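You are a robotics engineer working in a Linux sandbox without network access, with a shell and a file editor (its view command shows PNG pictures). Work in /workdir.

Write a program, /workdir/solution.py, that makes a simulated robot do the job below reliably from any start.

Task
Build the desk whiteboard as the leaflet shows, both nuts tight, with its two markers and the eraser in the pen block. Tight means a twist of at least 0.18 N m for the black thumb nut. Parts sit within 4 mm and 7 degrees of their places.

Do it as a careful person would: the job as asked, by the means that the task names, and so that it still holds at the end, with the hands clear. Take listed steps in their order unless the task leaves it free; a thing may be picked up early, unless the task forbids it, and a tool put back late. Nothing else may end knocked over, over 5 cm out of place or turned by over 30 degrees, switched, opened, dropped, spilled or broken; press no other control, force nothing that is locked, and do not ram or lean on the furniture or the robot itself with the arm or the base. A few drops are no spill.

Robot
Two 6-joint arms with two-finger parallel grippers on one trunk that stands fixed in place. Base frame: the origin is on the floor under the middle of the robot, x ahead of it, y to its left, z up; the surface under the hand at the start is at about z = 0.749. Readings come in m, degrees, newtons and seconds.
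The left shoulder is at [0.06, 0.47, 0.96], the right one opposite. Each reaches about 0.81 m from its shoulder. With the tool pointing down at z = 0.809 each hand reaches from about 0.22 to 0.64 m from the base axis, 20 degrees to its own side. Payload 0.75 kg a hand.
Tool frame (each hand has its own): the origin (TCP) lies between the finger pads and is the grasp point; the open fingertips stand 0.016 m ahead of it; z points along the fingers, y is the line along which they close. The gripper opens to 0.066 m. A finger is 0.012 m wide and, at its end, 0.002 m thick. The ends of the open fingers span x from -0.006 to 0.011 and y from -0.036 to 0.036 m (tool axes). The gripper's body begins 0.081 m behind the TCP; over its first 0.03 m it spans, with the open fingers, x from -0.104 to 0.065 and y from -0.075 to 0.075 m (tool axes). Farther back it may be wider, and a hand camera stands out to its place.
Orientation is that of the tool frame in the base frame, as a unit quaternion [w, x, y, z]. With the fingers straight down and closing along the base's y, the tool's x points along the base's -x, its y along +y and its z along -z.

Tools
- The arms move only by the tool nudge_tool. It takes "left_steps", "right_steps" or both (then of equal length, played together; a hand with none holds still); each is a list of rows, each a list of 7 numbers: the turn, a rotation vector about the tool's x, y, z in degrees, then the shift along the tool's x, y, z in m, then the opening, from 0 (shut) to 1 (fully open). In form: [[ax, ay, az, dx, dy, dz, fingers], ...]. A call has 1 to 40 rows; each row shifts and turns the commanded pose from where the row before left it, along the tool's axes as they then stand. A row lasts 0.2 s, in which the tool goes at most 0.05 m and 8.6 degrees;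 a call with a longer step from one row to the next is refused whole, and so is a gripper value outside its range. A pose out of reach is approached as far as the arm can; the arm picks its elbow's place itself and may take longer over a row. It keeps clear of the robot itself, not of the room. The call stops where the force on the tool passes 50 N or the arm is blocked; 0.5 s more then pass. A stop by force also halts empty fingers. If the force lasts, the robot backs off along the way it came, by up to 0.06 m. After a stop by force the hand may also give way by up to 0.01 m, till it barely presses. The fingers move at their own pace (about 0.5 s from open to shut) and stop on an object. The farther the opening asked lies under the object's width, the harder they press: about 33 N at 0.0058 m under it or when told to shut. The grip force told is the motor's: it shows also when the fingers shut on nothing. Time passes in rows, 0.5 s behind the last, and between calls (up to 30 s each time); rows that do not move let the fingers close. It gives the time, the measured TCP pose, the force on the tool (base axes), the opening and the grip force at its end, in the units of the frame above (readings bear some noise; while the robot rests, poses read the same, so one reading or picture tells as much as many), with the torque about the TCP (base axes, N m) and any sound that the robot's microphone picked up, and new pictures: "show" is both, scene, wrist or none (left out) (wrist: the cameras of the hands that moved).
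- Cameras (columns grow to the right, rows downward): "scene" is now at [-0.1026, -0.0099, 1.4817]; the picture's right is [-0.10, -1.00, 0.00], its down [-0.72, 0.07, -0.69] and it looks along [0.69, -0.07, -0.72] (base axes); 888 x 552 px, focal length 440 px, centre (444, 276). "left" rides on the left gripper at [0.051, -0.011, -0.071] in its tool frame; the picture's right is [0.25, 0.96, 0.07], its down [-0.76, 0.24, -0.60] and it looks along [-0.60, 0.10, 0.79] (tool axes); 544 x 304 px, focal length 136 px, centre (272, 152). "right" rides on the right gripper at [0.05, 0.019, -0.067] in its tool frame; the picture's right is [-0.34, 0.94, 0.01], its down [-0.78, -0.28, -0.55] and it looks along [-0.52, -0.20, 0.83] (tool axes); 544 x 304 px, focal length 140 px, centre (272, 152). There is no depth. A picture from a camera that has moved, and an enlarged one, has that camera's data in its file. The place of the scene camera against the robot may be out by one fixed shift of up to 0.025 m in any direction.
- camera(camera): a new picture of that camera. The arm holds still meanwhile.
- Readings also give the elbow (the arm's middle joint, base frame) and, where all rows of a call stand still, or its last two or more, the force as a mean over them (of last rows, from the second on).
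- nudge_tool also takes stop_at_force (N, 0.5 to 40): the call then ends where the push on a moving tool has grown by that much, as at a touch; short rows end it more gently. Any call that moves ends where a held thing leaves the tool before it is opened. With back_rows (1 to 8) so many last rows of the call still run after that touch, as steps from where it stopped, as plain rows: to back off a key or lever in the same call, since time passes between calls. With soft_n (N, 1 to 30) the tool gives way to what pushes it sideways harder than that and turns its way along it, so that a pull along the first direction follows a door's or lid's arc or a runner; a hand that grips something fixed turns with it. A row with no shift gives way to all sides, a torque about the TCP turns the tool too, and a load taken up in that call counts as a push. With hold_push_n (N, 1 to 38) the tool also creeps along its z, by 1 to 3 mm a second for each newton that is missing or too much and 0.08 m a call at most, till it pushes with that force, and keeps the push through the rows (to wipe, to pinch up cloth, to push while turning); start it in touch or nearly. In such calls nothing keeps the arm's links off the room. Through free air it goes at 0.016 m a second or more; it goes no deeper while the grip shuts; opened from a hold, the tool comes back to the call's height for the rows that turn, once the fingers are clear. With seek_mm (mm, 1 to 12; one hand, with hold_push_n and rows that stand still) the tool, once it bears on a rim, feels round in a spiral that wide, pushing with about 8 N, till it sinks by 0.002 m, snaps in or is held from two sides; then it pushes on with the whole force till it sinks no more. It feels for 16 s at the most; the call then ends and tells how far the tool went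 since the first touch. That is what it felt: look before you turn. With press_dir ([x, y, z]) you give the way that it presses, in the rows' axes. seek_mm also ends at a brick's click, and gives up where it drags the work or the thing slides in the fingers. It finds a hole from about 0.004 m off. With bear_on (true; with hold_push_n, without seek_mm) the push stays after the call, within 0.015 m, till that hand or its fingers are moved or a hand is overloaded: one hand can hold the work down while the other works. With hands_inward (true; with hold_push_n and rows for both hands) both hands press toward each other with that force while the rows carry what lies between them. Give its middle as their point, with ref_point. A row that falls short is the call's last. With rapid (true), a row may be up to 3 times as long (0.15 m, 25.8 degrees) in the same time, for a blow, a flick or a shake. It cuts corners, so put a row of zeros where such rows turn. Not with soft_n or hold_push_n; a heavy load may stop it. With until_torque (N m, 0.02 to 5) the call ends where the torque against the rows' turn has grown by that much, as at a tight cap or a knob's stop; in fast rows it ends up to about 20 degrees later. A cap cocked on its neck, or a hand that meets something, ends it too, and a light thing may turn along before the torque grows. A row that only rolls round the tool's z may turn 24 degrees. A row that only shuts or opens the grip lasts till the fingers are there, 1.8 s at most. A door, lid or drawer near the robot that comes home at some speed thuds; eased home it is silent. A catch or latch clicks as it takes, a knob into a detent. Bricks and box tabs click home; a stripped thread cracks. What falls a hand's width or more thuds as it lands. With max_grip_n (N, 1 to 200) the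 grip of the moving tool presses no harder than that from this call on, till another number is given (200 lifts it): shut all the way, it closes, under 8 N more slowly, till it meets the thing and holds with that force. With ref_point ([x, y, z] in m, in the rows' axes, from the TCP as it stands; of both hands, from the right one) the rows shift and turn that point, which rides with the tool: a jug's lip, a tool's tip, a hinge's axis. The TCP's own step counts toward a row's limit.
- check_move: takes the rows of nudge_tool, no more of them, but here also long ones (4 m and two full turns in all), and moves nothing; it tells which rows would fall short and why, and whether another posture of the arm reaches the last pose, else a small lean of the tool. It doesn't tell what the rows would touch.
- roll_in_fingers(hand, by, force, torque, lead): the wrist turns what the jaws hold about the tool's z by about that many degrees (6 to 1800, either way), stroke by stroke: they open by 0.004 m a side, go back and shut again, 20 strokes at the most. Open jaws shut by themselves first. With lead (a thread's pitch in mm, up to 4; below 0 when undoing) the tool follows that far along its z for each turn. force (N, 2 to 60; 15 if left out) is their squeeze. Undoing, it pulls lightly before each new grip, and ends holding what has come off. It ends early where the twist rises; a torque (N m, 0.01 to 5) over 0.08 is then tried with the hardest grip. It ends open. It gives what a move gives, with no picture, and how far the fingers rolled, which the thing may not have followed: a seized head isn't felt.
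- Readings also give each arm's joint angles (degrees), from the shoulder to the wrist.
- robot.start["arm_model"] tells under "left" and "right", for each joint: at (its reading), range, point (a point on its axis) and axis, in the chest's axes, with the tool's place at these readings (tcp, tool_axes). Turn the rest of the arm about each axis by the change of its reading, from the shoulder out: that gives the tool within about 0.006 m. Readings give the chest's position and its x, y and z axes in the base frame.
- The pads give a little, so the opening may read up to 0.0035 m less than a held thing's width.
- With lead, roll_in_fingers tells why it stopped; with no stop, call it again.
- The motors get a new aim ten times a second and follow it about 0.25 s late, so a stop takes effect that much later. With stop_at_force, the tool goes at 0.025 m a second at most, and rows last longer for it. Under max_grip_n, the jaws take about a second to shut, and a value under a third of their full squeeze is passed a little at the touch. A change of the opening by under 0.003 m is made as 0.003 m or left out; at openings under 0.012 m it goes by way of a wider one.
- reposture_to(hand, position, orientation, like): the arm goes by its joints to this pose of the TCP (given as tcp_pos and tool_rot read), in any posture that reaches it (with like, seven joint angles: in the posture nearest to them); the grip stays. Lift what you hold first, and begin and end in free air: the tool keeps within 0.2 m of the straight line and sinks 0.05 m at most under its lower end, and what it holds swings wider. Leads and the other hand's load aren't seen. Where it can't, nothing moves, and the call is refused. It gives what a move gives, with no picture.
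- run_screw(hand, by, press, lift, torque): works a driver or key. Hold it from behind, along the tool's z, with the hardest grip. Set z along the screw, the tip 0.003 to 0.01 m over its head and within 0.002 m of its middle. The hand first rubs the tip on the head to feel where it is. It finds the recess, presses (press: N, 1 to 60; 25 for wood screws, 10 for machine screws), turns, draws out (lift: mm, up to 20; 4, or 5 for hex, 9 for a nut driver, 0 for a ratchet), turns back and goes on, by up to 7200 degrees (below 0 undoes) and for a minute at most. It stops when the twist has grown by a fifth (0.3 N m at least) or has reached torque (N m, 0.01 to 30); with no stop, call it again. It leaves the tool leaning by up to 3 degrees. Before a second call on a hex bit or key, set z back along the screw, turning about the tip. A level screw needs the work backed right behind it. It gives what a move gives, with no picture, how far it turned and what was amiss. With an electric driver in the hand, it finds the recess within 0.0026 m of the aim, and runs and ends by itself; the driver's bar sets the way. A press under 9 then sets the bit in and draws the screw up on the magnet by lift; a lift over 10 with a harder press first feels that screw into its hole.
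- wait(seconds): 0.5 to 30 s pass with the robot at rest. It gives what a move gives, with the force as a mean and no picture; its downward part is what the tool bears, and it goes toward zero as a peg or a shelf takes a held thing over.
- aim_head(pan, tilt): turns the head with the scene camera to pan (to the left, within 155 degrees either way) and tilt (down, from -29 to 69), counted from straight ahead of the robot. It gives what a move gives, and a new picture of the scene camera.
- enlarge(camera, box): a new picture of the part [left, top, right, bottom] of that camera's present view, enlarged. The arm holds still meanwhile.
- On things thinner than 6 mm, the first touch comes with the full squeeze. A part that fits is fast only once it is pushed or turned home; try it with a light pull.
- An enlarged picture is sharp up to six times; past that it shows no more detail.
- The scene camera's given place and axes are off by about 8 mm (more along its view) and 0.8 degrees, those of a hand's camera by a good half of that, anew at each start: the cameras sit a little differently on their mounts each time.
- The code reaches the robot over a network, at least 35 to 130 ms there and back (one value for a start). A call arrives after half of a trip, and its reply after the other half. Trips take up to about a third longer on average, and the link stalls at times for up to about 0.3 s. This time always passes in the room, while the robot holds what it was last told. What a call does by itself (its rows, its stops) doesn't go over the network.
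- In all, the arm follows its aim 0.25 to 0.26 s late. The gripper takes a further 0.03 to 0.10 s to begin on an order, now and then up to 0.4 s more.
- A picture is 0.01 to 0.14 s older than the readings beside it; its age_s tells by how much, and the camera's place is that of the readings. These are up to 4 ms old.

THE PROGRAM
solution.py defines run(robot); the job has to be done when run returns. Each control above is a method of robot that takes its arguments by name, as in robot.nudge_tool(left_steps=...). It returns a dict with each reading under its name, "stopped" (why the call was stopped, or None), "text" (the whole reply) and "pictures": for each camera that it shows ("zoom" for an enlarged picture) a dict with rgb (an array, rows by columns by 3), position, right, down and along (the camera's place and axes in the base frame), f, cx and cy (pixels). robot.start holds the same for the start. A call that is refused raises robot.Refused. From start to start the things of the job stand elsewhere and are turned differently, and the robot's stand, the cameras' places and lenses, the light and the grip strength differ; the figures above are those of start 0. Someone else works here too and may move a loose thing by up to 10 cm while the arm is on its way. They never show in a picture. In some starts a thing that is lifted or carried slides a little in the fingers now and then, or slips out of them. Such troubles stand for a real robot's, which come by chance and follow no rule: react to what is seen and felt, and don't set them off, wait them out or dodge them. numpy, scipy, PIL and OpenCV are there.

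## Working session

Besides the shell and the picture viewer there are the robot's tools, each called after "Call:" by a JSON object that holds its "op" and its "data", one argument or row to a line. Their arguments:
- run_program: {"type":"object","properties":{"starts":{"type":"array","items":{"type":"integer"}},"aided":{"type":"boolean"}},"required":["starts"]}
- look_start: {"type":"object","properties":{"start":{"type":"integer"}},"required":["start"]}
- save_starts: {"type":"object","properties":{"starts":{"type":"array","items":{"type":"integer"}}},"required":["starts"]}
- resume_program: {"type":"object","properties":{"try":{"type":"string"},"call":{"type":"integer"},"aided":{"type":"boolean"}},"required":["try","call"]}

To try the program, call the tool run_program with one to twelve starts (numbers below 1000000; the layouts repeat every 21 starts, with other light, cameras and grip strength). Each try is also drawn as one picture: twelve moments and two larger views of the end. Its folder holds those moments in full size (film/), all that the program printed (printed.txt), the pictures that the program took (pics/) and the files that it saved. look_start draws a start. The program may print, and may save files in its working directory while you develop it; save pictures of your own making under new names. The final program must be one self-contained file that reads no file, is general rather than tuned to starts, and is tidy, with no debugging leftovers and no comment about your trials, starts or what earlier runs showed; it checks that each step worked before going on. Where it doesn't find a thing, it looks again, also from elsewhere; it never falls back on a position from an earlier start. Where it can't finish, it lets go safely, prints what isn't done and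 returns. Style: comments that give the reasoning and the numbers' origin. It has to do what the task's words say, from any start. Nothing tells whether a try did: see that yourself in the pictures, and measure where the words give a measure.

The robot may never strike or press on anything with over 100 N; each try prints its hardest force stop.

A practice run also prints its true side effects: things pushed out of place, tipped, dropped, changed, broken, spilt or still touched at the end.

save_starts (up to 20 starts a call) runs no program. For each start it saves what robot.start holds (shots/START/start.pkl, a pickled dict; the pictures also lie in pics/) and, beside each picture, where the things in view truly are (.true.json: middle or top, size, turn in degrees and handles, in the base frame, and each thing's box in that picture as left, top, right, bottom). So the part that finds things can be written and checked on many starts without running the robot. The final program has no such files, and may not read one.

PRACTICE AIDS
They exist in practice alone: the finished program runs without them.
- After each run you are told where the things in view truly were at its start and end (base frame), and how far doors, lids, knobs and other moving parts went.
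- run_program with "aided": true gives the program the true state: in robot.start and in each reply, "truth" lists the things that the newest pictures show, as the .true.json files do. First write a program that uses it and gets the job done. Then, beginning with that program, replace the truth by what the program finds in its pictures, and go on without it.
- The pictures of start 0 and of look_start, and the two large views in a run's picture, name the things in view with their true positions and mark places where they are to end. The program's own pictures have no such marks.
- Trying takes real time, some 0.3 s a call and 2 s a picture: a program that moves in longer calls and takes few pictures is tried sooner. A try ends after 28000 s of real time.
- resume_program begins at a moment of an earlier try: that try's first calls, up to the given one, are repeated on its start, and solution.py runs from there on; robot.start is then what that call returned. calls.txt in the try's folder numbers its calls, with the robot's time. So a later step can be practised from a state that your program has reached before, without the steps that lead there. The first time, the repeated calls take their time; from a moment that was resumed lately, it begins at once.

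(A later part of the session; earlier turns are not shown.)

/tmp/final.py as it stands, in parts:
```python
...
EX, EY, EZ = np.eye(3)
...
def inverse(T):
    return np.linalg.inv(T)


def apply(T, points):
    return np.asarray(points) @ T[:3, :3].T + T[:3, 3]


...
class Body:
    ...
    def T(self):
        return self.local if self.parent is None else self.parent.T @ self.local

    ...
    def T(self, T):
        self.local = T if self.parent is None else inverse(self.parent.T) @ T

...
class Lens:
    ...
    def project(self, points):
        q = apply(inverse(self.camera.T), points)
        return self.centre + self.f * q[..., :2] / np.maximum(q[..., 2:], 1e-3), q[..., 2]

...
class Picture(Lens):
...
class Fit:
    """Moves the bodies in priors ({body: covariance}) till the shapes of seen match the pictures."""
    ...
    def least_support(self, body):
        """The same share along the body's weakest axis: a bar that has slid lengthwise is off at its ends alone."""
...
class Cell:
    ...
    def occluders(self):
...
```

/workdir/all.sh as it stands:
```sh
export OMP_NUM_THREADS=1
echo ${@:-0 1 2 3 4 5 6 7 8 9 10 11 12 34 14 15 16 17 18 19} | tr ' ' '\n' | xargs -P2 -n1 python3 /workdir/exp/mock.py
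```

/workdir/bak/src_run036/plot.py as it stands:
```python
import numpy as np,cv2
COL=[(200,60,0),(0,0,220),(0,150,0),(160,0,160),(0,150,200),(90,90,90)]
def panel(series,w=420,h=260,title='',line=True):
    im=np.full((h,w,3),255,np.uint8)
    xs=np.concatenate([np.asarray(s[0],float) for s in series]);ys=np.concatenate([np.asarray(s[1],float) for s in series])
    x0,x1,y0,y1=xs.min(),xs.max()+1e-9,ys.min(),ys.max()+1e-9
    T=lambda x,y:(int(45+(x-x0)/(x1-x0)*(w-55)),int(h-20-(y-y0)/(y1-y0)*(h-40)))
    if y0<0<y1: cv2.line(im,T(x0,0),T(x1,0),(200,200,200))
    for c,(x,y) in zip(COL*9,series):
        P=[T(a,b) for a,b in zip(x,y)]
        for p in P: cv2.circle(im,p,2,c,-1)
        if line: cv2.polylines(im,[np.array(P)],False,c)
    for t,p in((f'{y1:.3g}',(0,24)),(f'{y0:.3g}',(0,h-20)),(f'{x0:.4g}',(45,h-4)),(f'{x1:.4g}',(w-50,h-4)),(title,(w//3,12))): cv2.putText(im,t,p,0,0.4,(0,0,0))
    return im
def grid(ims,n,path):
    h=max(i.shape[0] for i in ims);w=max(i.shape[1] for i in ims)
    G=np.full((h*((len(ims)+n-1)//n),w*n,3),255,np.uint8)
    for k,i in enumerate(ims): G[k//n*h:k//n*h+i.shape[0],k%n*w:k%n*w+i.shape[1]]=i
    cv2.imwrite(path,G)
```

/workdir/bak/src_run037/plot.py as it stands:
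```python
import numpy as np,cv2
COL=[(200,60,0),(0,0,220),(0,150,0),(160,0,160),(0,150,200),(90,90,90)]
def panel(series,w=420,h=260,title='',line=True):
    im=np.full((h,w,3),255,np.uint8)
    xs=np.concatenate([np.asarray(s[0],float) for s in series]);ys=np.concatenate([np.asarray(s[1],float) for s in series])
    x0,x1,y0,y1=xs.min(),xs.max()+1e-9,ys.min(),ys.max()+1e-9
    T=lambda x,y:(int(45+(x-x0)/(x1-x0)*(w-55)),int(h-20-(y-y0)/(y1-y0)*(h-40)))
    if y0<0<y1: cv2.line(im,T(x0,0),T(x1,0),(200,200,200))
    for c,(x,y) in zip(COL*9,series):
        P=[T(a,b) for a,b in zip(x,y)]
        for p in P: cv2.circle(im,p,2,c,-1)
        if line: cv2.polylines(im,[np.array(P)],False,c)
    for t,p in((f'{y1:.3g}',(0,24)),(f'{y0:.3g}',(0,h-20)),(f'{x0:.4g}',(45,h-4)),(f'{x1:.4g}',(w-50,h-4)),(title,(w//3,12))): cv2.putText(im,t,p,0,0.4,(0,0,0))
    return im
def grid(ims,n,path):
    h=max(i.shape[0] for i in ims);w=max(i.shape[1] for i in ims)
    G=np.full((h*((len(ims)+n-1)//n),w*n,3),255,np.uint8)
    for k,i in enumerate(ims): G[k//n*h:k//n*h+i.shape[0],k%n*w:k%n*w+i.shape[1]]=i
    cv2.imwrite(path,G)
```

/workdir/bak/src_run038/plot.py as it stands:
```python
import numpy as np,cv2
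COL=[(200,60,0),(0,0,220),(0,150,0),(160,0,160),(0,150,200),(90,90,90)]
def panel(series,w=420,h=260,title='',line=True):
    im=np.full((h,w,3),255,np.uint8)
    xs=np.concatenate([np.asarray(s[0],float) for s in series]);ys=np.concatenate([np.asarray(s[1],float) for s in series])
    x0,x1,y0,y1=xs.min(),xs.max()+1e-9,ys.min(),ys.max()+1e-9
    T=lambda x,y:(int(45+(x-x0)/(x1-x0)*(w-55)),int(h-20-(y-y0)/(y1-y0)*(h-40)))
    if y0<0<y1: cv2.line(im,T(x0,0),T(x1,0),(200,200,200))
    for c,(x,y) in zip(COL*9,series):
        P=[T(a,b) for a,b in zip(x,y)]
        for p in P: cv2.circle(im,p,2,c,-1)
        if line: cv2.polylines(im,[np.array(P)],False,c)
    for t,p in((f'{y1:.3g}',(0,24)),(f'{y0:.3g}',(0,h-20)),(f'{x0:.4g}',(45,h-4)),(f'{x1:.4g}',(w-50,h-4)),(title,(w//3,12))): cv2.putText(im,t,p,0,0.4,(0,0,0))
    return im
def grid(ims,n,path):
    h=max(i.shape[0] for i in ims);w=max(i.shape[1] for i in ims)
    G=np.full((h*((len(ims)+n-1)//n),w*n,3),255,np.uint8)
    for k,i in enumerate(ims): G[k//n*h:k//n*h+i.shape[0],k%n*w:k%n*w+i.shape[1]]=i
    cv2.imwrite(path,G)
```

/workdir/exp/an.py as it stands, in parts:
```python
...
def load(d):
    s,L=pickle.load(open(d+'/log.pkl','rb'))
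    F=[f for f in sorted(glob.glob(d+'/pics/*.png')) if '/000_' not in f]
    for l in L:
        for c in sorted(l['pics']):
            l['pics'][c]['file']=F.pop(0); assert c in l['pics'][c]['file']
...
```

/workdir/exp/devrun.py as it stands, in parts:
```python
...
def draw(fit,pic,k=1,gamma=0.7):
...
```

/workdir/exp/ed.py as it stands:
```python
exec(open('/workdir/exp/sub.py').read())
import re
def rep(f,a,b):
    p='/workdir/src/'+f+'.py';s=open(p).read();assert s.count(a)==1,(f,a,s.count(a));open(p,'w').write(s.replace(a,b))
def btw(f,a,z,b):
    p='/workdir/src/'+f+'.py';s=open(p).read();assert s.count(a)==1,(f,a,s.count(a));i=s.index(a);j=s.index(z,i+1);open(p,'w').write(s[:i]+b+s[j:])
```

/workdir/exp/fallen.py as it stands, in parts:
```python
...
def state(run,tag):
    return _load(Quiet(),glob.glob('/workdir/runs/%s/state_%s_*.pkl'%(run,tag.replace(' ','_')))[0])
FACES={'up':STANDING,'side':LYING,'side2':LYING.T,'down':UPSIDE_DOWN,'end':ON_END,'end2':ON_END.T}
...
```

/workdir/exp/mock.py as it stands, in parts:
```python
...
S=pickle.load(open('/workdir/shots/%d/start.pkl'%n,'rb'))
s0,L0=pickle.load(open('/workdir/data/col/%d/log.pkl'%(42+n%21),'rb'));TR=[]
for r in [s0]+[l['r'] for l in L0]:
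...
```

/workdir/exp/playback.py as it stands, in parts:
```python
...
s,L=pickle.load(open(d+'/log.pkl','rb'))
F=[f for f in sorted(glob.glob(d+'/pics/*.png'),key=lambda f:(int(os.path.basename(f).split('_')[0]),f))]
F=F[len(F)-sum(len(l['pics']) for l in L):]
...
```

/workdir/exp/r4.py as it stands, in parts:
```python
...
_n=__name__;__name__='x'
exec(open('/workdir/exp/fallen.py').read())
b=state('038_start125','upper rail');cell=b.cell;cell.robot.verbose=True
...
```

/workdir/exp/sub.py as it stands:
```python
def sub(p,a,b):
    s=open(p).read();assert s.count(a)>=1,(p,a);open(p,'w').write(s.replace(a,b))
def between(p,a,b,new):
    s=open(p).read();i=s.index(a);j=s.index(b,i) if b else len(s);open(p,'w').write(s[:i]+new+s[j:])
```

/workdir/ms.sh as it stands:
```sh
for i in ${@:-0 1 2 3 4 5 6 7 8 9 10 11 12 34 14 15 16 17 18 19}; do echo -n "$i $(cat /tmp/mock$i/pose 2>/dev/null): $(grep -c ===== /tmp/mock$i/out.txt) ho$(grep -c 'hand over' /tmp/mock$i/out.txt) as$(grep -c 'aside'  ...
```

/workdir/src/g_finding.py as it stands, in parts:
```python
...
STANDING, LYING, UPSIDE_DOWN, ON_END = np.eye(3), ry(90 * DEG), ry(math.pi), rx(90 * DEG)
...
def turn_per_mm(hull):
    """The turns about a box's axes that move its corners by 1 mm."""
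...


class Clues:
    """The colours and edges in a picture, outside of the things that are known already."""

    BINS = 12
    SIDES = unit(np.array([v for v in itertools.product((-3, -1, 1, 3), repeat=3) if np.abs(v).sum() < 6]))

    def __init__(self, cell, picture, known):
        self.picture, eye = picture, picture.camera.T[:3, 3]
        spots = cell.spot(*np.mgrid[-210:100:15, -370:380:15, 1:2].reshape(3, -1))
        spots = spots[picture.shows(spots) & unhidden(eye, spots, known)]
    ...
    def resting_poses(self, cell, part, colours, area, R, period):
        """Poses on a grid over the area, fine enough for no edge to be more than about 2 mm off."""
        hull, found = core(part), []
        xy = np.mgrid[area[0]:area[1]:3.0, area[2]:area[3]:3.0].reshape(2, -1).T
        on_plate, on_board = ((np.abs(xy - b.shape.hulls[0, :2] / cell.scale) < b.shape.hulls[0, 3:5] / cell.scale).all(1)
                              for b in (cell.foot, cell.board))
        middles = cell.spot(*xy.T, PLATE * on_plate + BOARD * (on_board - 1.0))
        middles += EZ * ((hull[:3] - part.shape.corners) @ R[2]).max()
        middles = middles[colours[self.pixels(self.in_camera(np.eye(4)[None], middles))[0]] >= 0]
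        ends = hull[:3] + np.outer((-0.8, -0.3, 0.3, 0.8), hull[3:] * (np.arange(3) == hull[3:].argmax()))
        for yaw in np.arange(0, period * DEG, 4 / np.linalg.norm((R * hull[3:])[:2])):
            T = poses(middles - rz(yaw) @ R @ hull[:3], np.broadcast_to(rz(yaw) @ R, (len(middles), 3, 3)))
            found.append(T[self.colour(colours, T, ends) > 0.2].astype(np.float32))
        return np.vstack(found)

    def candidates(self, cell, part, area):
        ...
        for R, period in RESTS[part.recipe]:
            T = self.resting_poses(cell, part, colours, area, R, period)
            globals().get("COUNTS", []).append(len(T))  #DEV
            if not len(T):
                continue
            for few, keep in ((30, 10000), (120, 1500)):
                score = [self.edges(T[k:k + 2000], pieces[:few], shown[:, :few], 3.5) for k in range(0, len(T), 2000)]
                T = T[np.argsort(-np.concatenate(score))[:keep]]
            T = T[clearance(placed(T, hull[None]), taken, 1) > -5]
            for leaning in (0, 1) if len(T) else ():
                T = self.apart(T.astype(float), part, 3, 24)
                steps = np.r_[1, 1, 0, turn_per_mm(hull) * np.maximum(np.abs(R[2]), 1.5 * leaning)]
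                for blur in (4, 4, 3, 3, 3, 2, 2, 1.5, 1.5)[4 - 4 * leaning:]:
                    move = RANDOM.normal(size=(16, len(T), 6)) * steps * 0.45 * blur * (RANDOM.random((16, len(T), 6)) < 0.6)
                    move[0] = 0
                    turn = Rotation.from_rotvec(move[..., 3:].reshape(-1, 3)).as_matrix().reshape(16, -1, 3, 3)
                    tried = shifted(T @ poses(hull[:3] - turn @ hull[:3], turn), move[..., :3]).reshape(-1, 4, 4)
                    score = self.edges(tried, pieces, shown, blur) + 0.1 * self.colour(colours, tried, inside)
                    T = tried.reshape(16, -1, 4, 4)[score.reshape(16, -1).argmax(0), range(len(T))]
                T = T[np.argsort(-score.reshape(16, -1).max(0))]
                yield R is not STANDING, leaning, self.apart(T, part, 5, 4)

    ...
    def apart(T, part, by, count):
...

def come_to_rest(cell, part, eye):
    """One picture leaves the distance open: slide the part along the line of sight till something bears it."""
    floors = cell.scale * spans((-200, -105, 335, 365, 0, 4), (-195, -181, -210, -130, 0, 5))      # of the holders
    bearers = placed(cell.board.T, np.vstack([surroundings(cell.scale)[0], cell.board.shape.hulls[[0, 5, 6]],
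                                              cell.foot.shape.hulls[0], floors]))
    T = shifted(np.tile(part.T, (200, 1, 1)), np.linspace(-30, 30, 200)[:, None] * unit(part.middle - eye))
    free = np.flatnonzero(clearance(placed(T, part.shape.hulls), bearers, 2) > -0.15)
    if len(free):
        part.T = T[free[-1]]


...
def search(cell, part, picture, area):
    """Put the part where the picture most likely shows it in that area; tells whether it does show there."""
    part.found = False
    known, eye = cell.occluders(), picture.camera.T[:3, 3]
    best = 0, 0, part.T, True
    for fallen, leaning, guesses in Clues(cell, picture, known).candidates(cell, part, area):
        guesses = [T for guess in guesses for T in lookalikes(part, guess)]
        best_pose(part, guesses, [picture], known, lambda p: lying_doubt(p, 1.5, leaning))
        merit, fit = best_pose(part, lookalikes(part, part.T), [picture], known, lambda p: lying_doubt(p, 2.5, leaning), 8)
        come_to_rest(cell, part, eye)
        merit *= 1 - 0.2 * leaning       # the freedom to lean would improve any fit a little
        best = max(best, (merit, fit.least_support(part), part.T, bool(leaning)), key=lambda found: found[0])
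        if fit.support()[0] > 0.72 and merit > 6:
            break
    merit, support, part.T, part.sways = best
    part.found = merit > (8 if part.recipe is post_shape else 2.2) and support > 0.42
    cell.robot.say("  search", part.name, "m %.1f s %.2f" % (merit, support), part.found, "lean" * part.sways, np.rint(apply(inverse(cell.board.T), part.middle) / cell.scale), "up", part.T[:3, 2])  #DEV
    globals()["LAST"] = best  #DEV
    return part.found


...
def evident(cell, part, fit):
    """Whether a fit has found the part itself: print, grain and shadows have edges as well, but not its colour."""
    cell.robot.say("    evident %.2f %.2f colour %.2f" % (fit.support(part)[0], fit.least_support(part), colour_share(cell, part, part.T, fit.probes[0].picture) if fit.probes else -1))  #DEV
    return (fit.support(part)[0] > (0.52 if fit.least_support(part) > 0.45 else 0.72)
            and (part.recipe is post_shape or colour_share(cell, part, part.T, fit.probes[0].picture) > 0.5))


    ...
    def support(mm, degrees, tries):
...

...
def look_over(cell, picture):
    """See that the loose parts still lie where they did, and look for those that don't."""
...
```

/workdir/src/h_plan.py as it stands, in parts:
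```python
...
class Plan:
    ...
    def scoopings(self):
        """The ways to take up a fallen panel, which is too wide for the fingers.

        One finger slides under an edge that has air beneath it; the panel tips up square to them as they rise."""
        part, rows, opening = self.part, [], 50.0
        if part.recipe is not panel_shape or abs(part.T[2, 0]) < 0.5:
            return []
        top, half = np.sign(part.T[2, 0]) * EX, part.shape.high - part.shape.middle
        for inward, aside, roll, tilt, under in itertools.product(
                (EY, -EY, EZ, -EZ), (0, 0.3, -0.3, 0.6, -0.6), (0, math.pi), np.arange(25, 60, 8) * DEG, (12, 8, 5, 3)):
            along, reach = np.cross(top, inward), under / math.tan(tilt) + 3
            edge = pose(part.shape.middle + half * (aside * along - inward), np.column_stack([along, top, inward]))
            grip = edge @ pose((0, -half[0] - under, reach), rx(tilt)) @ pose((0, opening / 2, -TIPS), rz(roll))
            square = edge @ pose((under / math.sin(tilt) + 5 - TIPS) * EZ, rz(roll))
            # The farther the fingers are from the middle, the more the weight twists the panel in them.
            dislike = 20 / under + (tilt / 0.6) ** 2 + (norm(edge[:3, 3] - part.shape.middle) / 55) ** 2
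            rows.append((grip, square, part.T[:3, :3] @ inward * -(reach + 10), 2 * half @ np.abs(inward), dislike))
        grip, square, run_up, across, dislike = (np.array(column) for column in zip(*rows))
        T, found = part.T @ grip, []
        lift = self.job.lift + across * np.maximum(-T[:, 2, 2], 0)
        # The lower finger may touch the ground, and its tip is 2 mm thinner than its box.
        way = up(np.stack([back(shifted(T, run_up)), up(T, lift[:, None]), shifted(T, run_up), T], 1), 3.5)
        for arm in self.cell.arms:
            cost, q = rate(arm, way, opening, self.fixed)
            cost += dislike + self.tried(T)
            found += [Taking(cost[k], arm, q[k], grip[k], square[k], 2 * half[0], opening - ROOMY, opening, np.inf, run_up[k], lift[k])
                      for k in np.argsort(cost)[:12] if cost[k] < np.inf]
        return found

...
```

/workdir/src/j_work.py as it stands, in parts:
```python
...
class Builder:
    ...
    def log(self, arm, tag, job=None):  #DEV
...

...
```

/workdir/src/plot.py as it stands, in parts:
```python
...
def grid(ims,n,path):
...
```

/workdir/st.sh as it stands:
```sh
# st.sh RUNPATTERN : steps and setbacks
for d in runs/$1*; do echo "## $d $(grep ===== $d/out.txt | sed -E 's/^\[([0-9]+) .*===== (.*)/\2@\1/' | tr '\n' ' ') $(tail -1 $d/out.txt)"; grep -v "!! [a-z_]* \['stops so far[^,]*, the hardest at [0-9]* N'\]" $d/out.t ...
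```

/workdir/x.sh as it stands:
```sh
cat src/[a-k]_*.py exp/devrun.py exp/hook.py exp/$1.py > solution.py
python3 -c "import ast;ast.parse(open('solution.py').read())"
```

View /workdir/v/p.png

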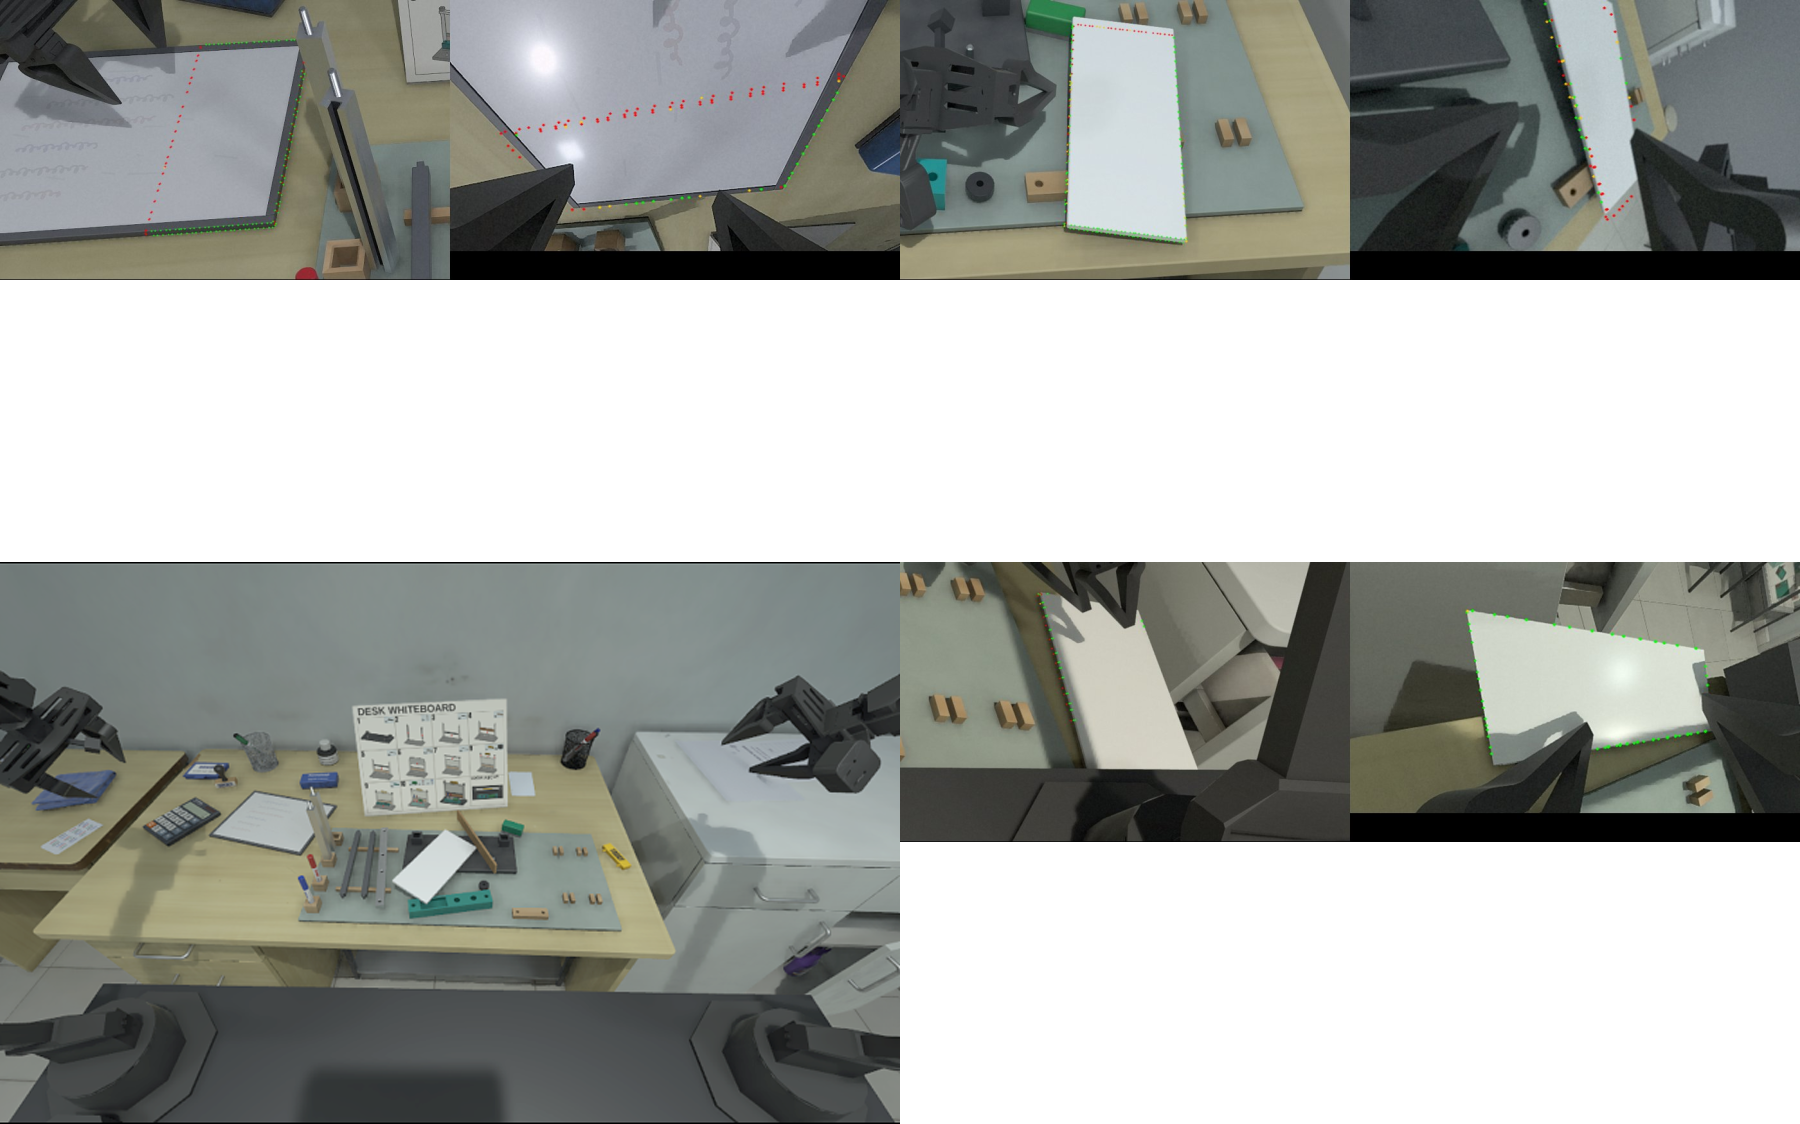

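```bash
cd /workdir; cat > exp/pano.py <<'EOF'
import sys
_n=__name__;__name__='x'
exec(open('/workdir/exp/fallen.py').read())
_L={}
def logof(run):
    if run not in _L:
        d='/workdir/runs/'+run;L=pickle.load(open(d+'/log.pkl','rb'))[1]
        F=sorted(glob.glob(d+'/pics/*.png'),key=lambda f:(int(os.path.basename(f).split('_')[0]),f));F=F[len(F)-sum(len(l['pics']) for l in L):]
        k=0
        for l in L:
            for c in sorted(l['pics']): l['pics'][c]['file']=F[k];k+=1
        _L[run]=L
    return _L[run]
def pano_after(run,tag):
    path=glob.glob('/workdir/runs/%s/state_%s_*.pkl'%(run,tag.replace(' ','_')))
    if not path: return
    n=int(path[0].split('_')[-1][:-4]);L=logof(run)
    for i in range(n,len(L)-6):
        if all(l['name']=='enlarge' and l['args']['camera']=='scene' for l in L[i:i+6]) and L[i]['args']['box'][0]==0: break
    else: return
    b=state(run,tag);t=[dict(l['pics']['zoom'],rgb=cv2.imread(l['pics']['zoom']['file'])[...,::-1]) for l in L[i:i+6]]
    return b,Picture({**t[0],'rgb':np.vstack([np.hstack([x['rgb'] for x in t[k:k+3]]) for k in (0,3)])},b.cell.eye)
EOF
cat > exp/r5.py <<'EOF'
exec(open('/workdir/exp/pano.py').read())
from plot import grid
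ims=[]
for s in (125,42,43,44,45,47,48,49,50):
  for k in range(3):
    r=pano_after('039_start%d'%s,'drop%d'%k)
    if not r: continue
    b,pic=r;cell=b.cell;part=[p for p in cell.parts if p.name=='panel'][0];c=part.middle*[1,1,0]+[0,0,770]
    for p in cell.parts:
        if not p.found and p is not part: p.parent=None
    t0=time.time();look_over(cell,pic);t1=time.time()
    fit=Fit([pic],[part],cell.occluders(),{},tries=1,spacing=4)
    print(s,k,part.found,np.rint(apply(inverse(cell.board.T),part.middle)),'%.2f %.2f'%(fit.support()[0],fit.least_support(part)),'%.1fs'%(t1-t0),flush=True)
    im=np.pad(draw(fit,pic),((300,300),(300,300),(0,0)));u,v=pic.project(c)[0].astype(int)+300;im=cv2.resize(im[v-230:v+230,u-230:u+230],(300,300),interpolation=cv2.INTER_AREA)
    cv2.putText(im,'%d/%d'%(s,k),(5,20),0,.6,(255,0,0),2);ims.append(im)
grid(ims,6,'/workdir/v/p.png')
EOF
sh x.sh full; OMP_NUM_THREADS=1 python3 exp/r5.py 2>&1 | cut -c1-200
```

```text
Traceback (most recent call last):
  File "/workdir/exp/r5.py", line 6, in <module>
    r=pano_after('039_start%d'%s,'drop%d'%k)
  File "<string>", line 21, in pano_after
  File "<string>", line 3, in state
  File "<string>", line 23, in _load
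  File "<string>", line 22, in persistent_load
KeyError: 'Dropper'
```

View /workdir/v/p.png

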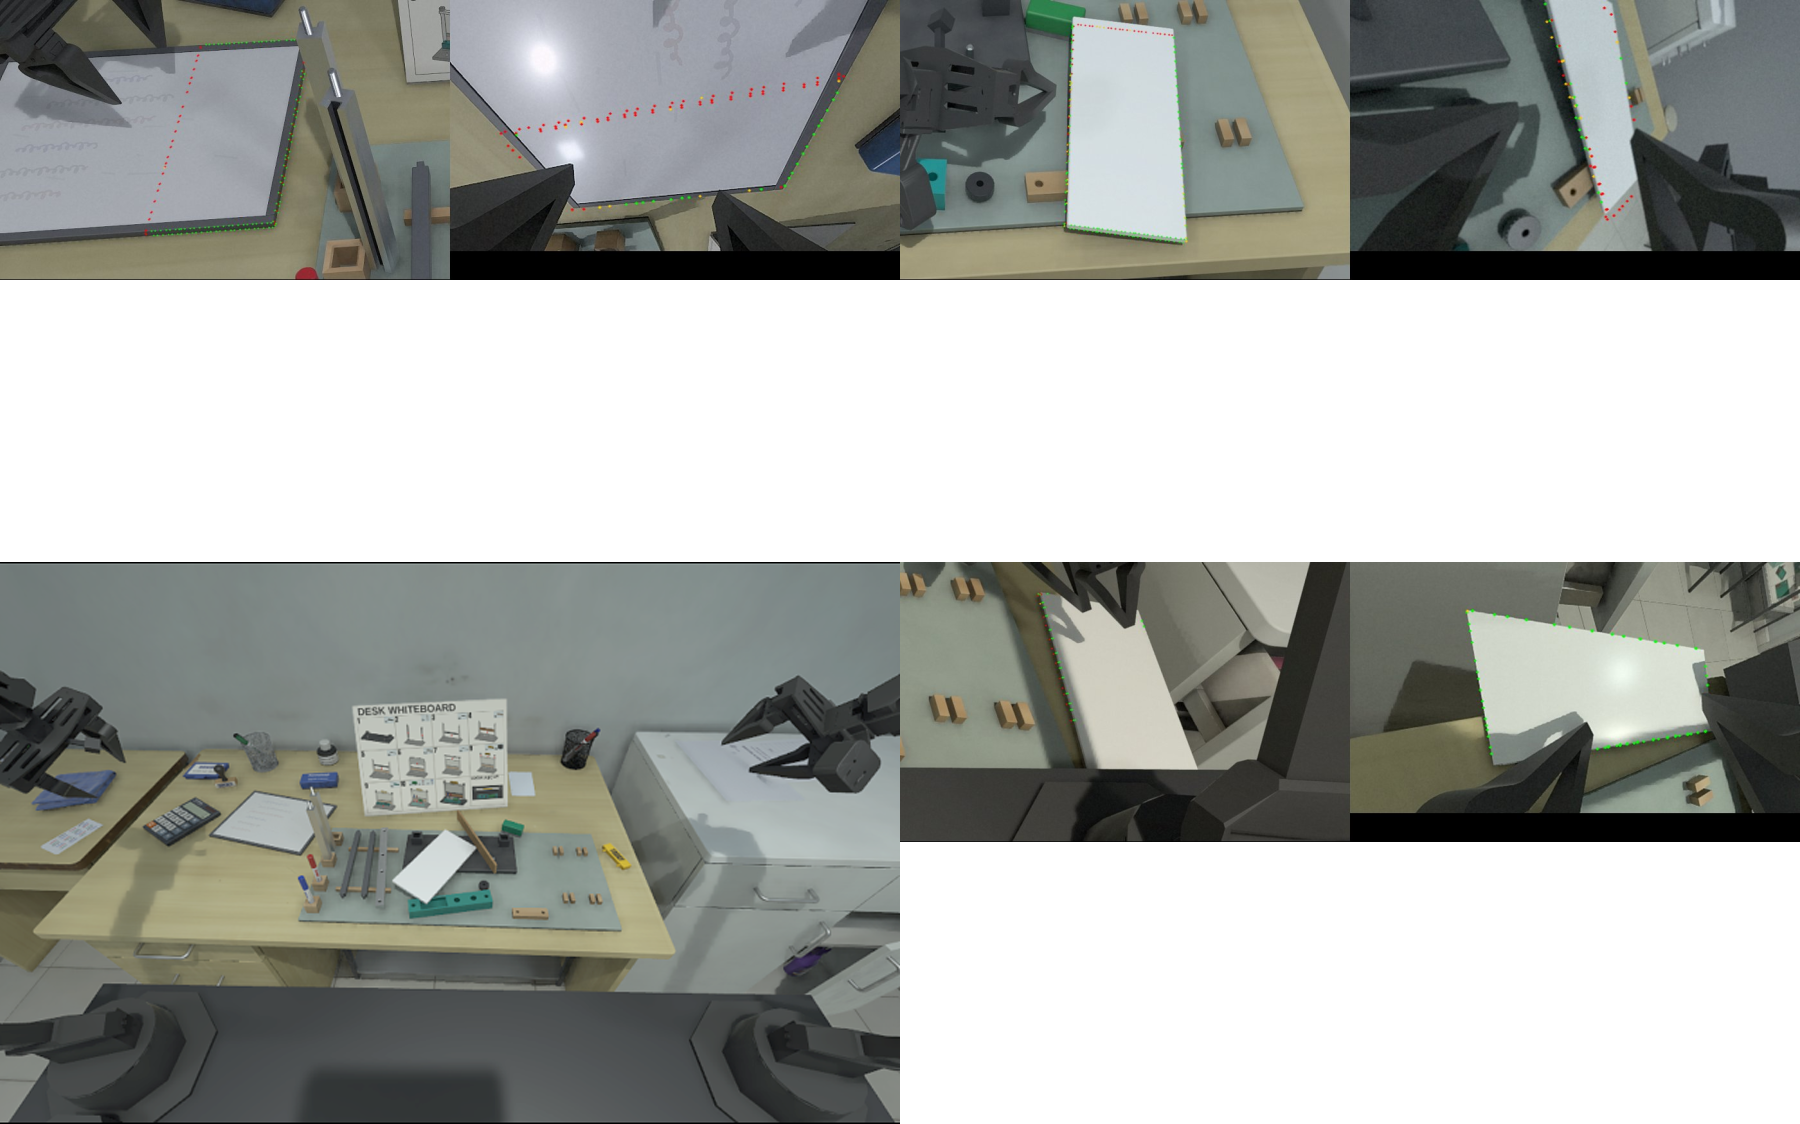

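```bash
cd /workdir; echo "Dropper=Builder" >> exp/pano.py; OMP_NUM_THREADS=1 python3 exp/r5.py 2>&1 | cut -c1-200
```

```text
125 0 True [ -52. -321.    3.] 0.26 0.15 2.2s
125 1 True [ -60. -371.    9.] 0.80 0.68 2.7s
125 2 True [ -62. -206.   15.] 0.41 0.28 3.0s
42 0 True [131. 469.  -6.] 0.58 0.42 4.0s
43 0 True [-108. -329.    9.] 0.48 0.43 3.8s
43 1 True [ -44. -244.   16.] 0.24 0.16 2.7s
43 2 False [-101.   34.  122.] 0.18 0.19 5.3s
44 0 True [ -58. -333.    3.] 0.23 0.15 4.0s
44 1 True [ -54. -275.   58.] 0.76 0.64 1.9s
44 2 True [ -94. -246.   50.] 0.80 0.68 1.9s
45 0 True [ -58. -279.    3.] 0.18 0.11 5.0s
45 1 True [ -63. -275.    3.] 0.21 0.18 3.6s
45 2 True [ -61. -222.   13.] 0.24 0.09 3.8s
47 0 True [ -64. -262.    3.] 0.22 0.16 5.6s
47 1 True [ -78. -393.    6.] 0.59 0.38 3.5s
47 2 True [ -35. -265.   12.] 0.57 0.48 5.2s
48 0 True [-127. -228.    8.] 0.46 0.39 6.4s
49 0 True [ -86. -270.   50.] 0.59 0.45 1.6s
49 1 True [ -42. -263.    3.] 0.29 0.15 3.4s
49 2 True [ -43. -232.    3.] 0.37 0.27 7.2s
50 0 True [ -44. -216.   11.] 0.68 0.57 6.8s
50 1 True [ -89. -459.   -6.] 0.70 0.58 4.0s
```

View /workdir/v/p.png

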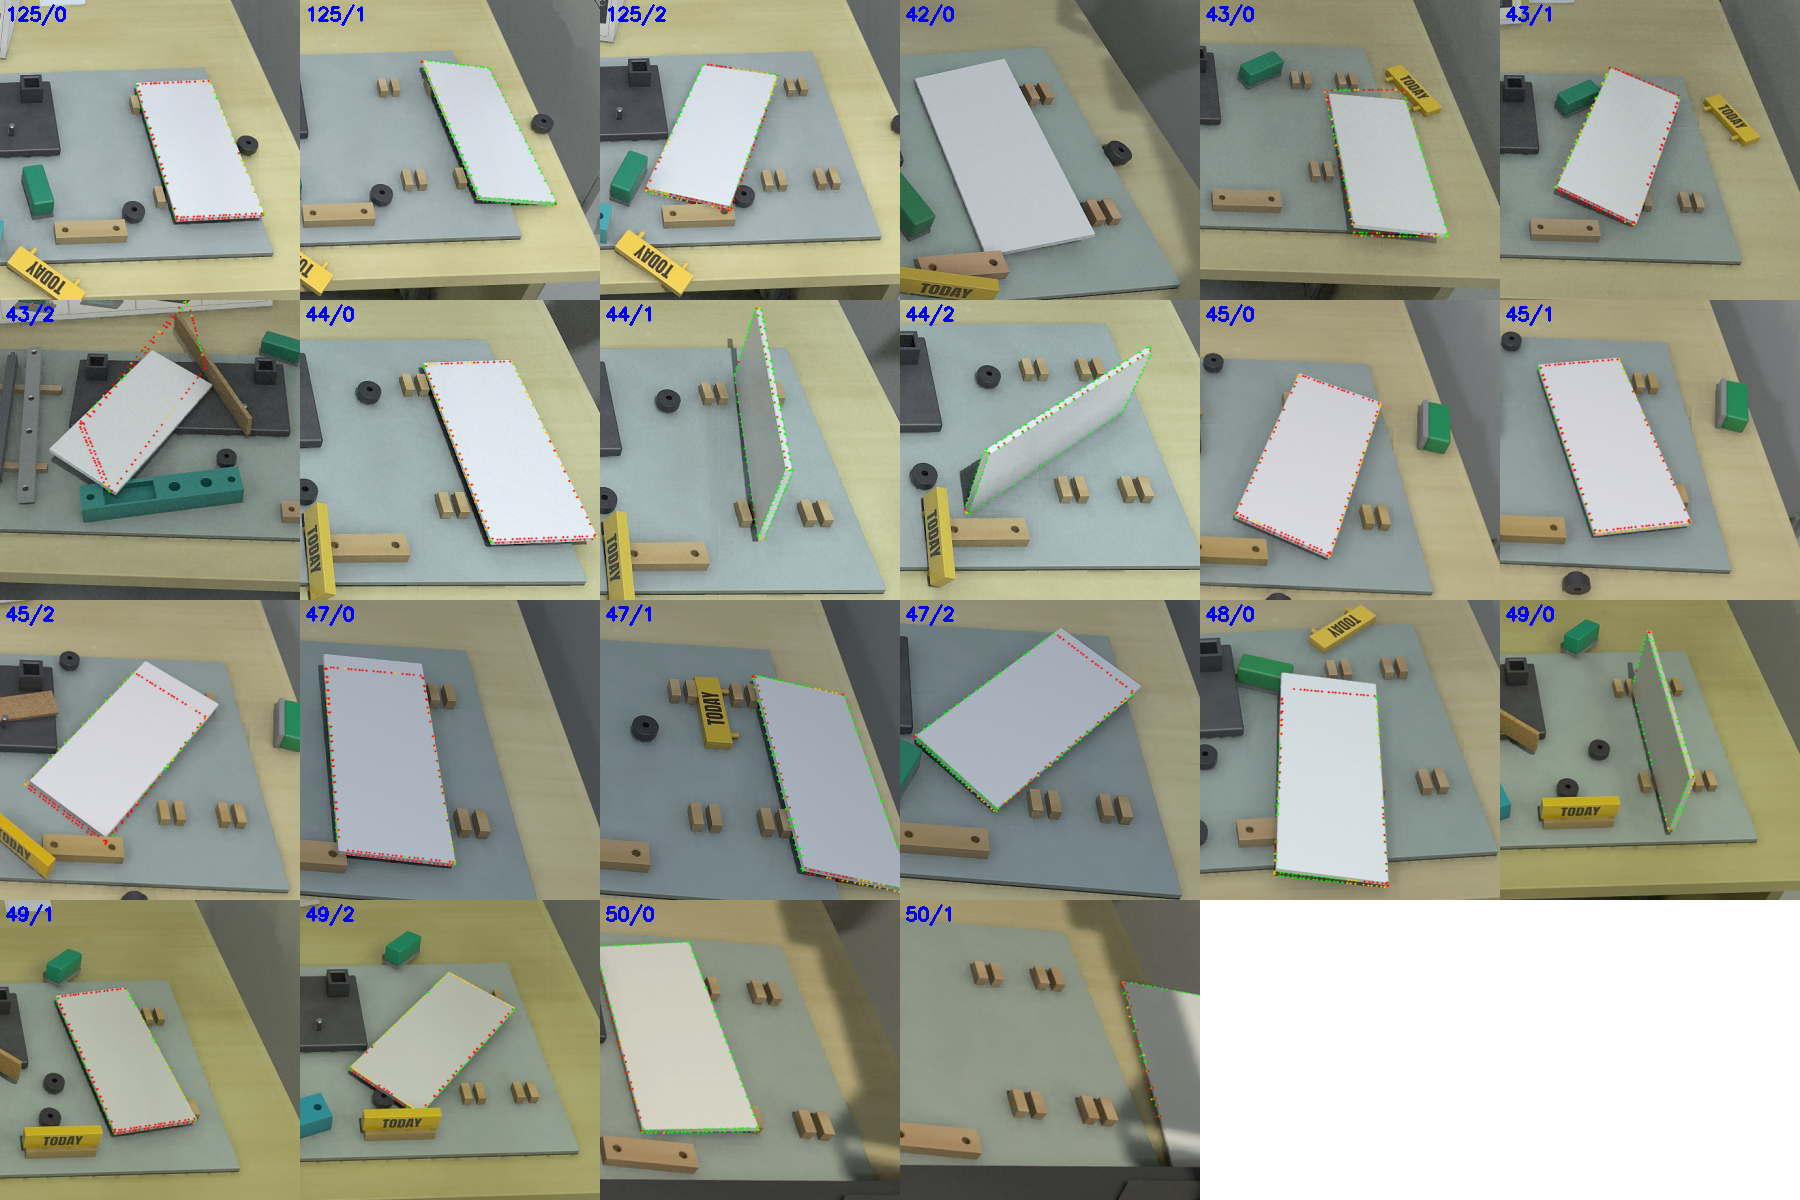

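```bash
cd /workdir; cat > /tmp/e.py <<'EOF'
exec(open('/workdir/exp/ed.py').read())
rep('g_finding','''class Clues:
''','''def afloat(part, R):
    """Whether this is the panel lying flat: it then mostly rests on other things, at any height and tilt."""
    return part.recipe is panel_shape and abs(R[2, 0]) > 0.5


class Clues:
''')
rep('g_finding','''        middles += EZ * ((hull[:3] - part.shape.corners) @ R[2]).max()
''','''        middles += EZ * (((hull[:3] - part.shape.corners) @ R[2]).max() + 12 * afloat(part, R))
''')
rep('g_finding','''taken, 1) > -5]''','''taken, 1) > -5 - 12 * afloat(part, R)]''')
rep('g_finding','''                steps = np.r_[1, 1, 0, turn_per_mm(hull) * np.maximum(np.abs(R[2]), 1.5 * leaning)]
                for blur in (4, 4, 3, 3, 3, 2, 2, 1.5, 1.5)[4 - 4 * leaning:]:
''','''                free = leaning * afloat(part, R)
                steps = np.r_[1, 1, free, turn_per_mm(hull) * np.maximum(np.abs(R[2]), 1.5 * leaning)]
                for blur in free * (9, 9, 9, 9, 7, 7, 7, 7, 5, 5, 5, 5) + leaning * (4, 4, 3, 3) + (3, 2, 2, 1.5, 1.5):
''')
rep('g_finding','''        come_to_rest(cell, part, eye)
''','''        if not afloat(part, part.T):
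            come_to_rest(cell, part, eye)
''')
rep('g_finding','yield R is not STANDING, leaning, self.apart(T, part, 5, 4)','yield leaning, self.apart(T, part, 5, 4)')
rep('g_finding','for fallen, leaning, guesses in','for leaning, guesses in')
rep('h_plan','if part.recipe is not panel_shape or abs(part.T[2, 0]) < 0.5:','if not afloat(part, part.T):')
rep('g_finding','return part.recipe is panel_shape and abs(R[2, 0]) > 0.5','return part.recipe is panel_shape and bool(abs(R[2, 0]) > 0.5)')
EOF
python3 /tmp/e.py; cat exp/dev.py; OMP_NUM_THREADS=1 python3 exp/r5.py 2>&1 | cut -c1-200
```

```text
import sys,glob,json,pickle,time,os
sys.path.insert(0,'/workdir/src');sys.path.insert(0,'/workdir/exp')
from plot import panel,grid
for _f in sorted(glob.glob('/workdir/src/[a-k]_*.py')): exec(compile(open(_f).read(),_f,'exec'))
np.set_printoptions(precision=2,suppress=True,linewidth=200)
def load(d):
    s,L=pickle.load(open(d+'/log.pkl','rb'))
    F=[f for f in sorted(glob.glob(d+'/pics/*.png')) if '/000_' not in f]
    for l in L:
        for c in sorted(l['pics']):
            l['pics'][c]['file']=F.pop(0); assert c in l['pics'][c]['file']
    return s,L
def pdata(l):
    p=dict(list(l['pics'].values())[0]);p['rgb']=cv2.imread(p['file'])[...,::-1];return p
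def camT(p):
    u,_,v=np.linalg.svd(np.array([p['right'],p['down'],p['along']]).T);return pose(np.array(p['position'])*1000,u@v)
def truth(s,L):
    T=[]
    for r in [s]+[l['r'] for l in L]:
        for t in r.get('truth',[]):
            if 'size' in t and not any(t['name']==u['name'] and t['centre']==u['centre'] for u in T): T.append(t)
    return T
def draw(fit,pic,k=1,gamma=0.7):
    im=np.clip(255*(pic.rgb[...,::-1]/255.)**gamma,0,255).astype(np.uint8);im=cv2.resize(im,None,fx=k,fy=k,interpolation=cv2.INTER_CUBIC)
    for p in fit.probes:
        if p.picture is pic:
            for uv,a in zip(p.uv,p.agreement()):
                cv2.circle(im,tuple(int(x) for x in np.rint(((uv+.5)*k-.5)*8)),8,(0,255,0) if a>.5 else (0,200,255) if a>.2 else (0,0,255),-1,cv2.LINE_AA,3)
    return im
def rect(pic,T,x0,x1,y0,y1,z,k=6,step=10):
    # view of plane z (frame T): x up, y left
    Y,X=np.meshgrid(np.arange(y1,y0,-1/k),np.arange(x1,x0,-1/k))
    uv,_=pic.project(apply(T,np.stack([X,Y,X*0+z],-1)))
    im=cv2.remap(pic.rgb[...,::-1],uv.astype('f4'),None,cv2.INTER_CUBIC);im=np.clip(255*(np.clip(im,0,255)/255.)**0.6,0,255).astype(np.uint8)
    for x in range(int(x0//step*step),int(x1)+1,step):
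        cv2.putText(im,str(x),(0,int((x1-x)*k)),0,.33,(255,255,0))
        for y in range(int(y0//step*step),int(y1)+1,step): cv2.circle(im,(int((y1-y)*k),int((x1-x)*k)),1,(0,0,255),-1)
    for y in range(int(y0//step*step),int(y1)+1,step): cv2.putText(im,str(y),(int((y1-y)*k)-8,10),0,.33,(255,255,0))
    return im
RUNS={int(d.split('start')[1]):d for d in glob.glob('/workdir/runs/00[89]_*')}
def scene_run(n):
    s,L=load(RUNS[n]);T=truth(s,L);f=[t for t in T if 'foot' in t['name']][0];sc=[t for t in T if 'framing' in t['name']][0]['size'][0]/.76
    F=pose([f['centre'][0]*1000,f['centre'][1]*1000,f['foot_top_z'][0]*1000],rz((f['yaw']+90)*DEG))
    P=[l for l in L if l['pics']];cam=Body('scene',None,camT(pdata(P[0])))
    return sc,F,T,cam,[Picture(pdata(l),cam) for l in P]
exec(open('/workdir/exp/devrun.py').read())
125 0 True [ -64. -315.   17.] 0.78 0.62 2.7s
125 1 True [ -60. -371.    9.] 0.84 0.70 3.7s
125 2 True [ -60. -206.   14.] 0.80 0.67 4.8s
42 0 True [ -61. -248.   17.] 0.77 0.61 4.9s
43 0 True [-106. -327.   12.] 0.57 0.56 4.4s
43 1 True [ -55. -242.   28.] 0.91 0.81 3.1s
43 2 True [-59.  55.  33.] 0.81 0.67 5.5s
44 0 True [ -68. -326.   17.] 0.83 0.72 4.2s
44 1 True [ -54. -276.   58.] 0.74 0.61 2.0s
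44 2 True [ -94. -246.   50.] 0.80 0.69 2.1s
45 0 True [ -69. -275.   18.] 0.89 0.80 4.3s
45 1 True [ -73. -271.   18.] 0.75 0.57 3.6s
45 2 True [ -51. -230.   14.] 0.78 0.67 3.7s
47 0 True [ -74. -255.   25.] 0.76 0.59 5.2s
47 1 True [ -78. -393.    6.] 0.84 0.72 3.8s
47 2 True [ -36. -268.   18.] 0.79 0.62 5.0s
48 0 True [-128. -226.   23.] 0.81 0.68 4.5s
49 0 True [ -86. -270.   50.] 0.59 0.46 1.8s
49 1 True [ -54. -258.   16.] 0.77 0.60 3.5s
49 2 True [ -53. -228.   14.] 0.78 0.65 7.3s
50 0 True [ -49. -211.   19.] 0.79 0.65 5.8s
50 1 True [-103. -447.    8.] 0.70 0.59 3.9s
```

```bash
cd /workdir; mkdir -p data/col/62 shots/20; cp runs/039_start125/log.pkl data/col/62/; cat > /tmp/s.py <<'EOF'
import pickle,numpy as np
for r,n in (('026_start89',644),('031_start101',485),('032_start87',977),('034_start102',1293),('035_start96',635),('037_start119',352),('038_start125',532)):
    L=pickle.load(open('/workdir/runs/%s/log.pkl'%r,'rb'))[1];l=L[n-1];h='left' if 'left_steps' in l['args'] else 'right'
    M=[x for x in L[:n] if x['name']=='nudge_tool' and h+'_steps' in x['args']]
    k=len(M)-1
    while M[k-1]['args'][h+'_steps'][-1][6]==0: k-=1
    g=M[k]['r'];print(r,'dt %.1f'%(l['r']['t']-g['t']),np.rint(1e3*(np.array(l['r'][h+'_tcp_pos'])-g[h+'_tcp_pos'])),l['r']['stopped'][:20],len(l['args'][h+'_steps']))
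EOF
python3 /tmp/s.py
```

```text
026_start89 dt 0.0 [0. 0. 0.] stopped in row 4 (le 11
031_start101 dt 62.9 [ 146.  -96. -310.] stopped in row 5 (le 5
032_start87 dt 0.0 [0. 0. 0.] stopped in row 8 (le 8
034_start102 dt 6.6 [ 52. -23. 176.] stopped in row 7 (le 13
035_start96 dt 2.2 [ 2.  2. 28.] stopped in row 7 (le 7
037_start119 dt 2.7 [ 1. -1. 32.] stopped in row 7 (ri 7
038_start125 dt 6.0 [-13.  49.  74.] stopped in row 6 (ri 24
```

Call:
{"op": "save_starts", "data": {
  "starts": [125]
}}

```text
shots/125: start.pkl, pics/000_scene.true.json, pics/000_right.true.json, pics/000_left.true.json
```

```bash
cd /workdir; cp shots/125/start.pkl shots/20/; sh x.sh full; timeout 560 sh all.sh 20 7; sh ms.sh 20 7; grep '=====\|plan \|aside\|swing\|SETBACK\|shove' /tmp/mock20/out.txt | sed -E 's/ t[0-9]+ w[0-9]+//; s/ +/ /g' | cut -c1-110 | awk '/===== bar/{f=1} f' | head -50
```

```text
20 : 0 ho0 as0 sw c1] | [7 t12 w0 c1] CRASH FileNotFoundError(2, 'No such file or directory') first_look:8 < get_bearings:3003 < <lambda>:3016 < persist:2984 < run:3016 < main:3145 < run:3091
7 : 14 ho9 as1 sw 72/30 56/45 c67] | 
```

```bash
cd /workdir; cat exp/mockx.py | cut -c1-250; ls data/col/49
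```

```text
# perception stand-ins for the kinematic mock
def first_look(cell):
    cheat(cell,TR);cell.board.found=True
    have=[p.name for p in cell.parts]
    for t in TR:
        if t['name'] in KIND and t['tilt']>=2:
            k=KIND[t['name']];p=Part(k,globals()[k+'_shape'],cell.scale,cell.board);p.T=true_pose(t)@pose(R=ry(t['tilt']*DEG) if t['tilt']>15 else np.eye(3));p.T=shifted(p.T,np.array(t['centre'])*1e3-p.middle);p.found=True;cell.parts.append(p)
            for nm,L,fo,sw in pickle.load(open('/workdir/data/scene%d.pkl'%(n%21),'rb')):
                if nm==k and fo and norm(L[:3,3]-p.local[:3,3])<40 and abs(math.acos(min(1,L[2,2]))/DEG-t['tilt'])<6: m=p.middle;p.local=L;p.T=shifted(p.T,m-p.middle)
    if os.environ.get('DUMP'): _dump(cell.robot,cell,'/workdir/data/cell%d.pkl'%(n%21));os._exit(0)
look_again=lambda c:None
follow_foot=lambda c,p=None:None
panorama=lambda c:None
look_over=lambda c,p:None
def inspect(cell,part): look_at(cell,corners(part),part)
Logged.fitlog=lambda s,tag,fit,pics,text='',big=0:0
Cell.tour=lambda c,a:None
Calibration.solve=lambda s:None
Calibration.doubt=lambda s,a:spread(.5,.1)
def _survey(self,priors,views,mishap=None):
    self.read_arms()
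    class F:
        least_support=lambda *a:.7;support=lambda *a:(.7,100)
    return F()
Cell.survey=_survey
_rep=Mock.rep
def rep(s,**k):
    r=_rep(s,**k)
    for h in s.A: r[h+'_ft_torque']=[0,0,.4*(s.g[h]<.027)]
    return r
Mock.rep=rep
_bs=best_swing
def best_swing(cell,nut,width):
    r=_bs(cell,nut,width);WIDTH[r[0].name]=26*cell.scale;return r
evident=lambda *a:True
log.pkl
out.txt
pics
state_cal_75.pkl
```

```bash
cd /workdir; cat > /tmp/s.py <<'EOF'
exec(open('/workdir/exp/pano.py').read())
b=state('038_start125','cal');pickle.dump([(p.name,p.local,p.found,p.sways) for p in b.cell.parts],open('/workdir/data/scene20.pkl','wb'))
EOF
python3 /tmp/s.py; timeout 560 sh all.sh 20; sh ms.sh 20; grep '=====\|plan \|aside\|swing\|SETBACK\|shove' /tmp/mock20/out.txt | sed -E 's/ t[0-9]+ w[0-9]+//; s/ +/ /g' | cut -c1-110 | awk '/===== bar/{f=1} f' | head -50
```

```text
20 : 2 ho0 as21 sw c428] | [95 t173 w64 c62] SETBACK no grip on the post leads to its place take:2461 < bring:2745 < build_in:2884 < step:2903 < <lambda>:3021 < persist:2984
```

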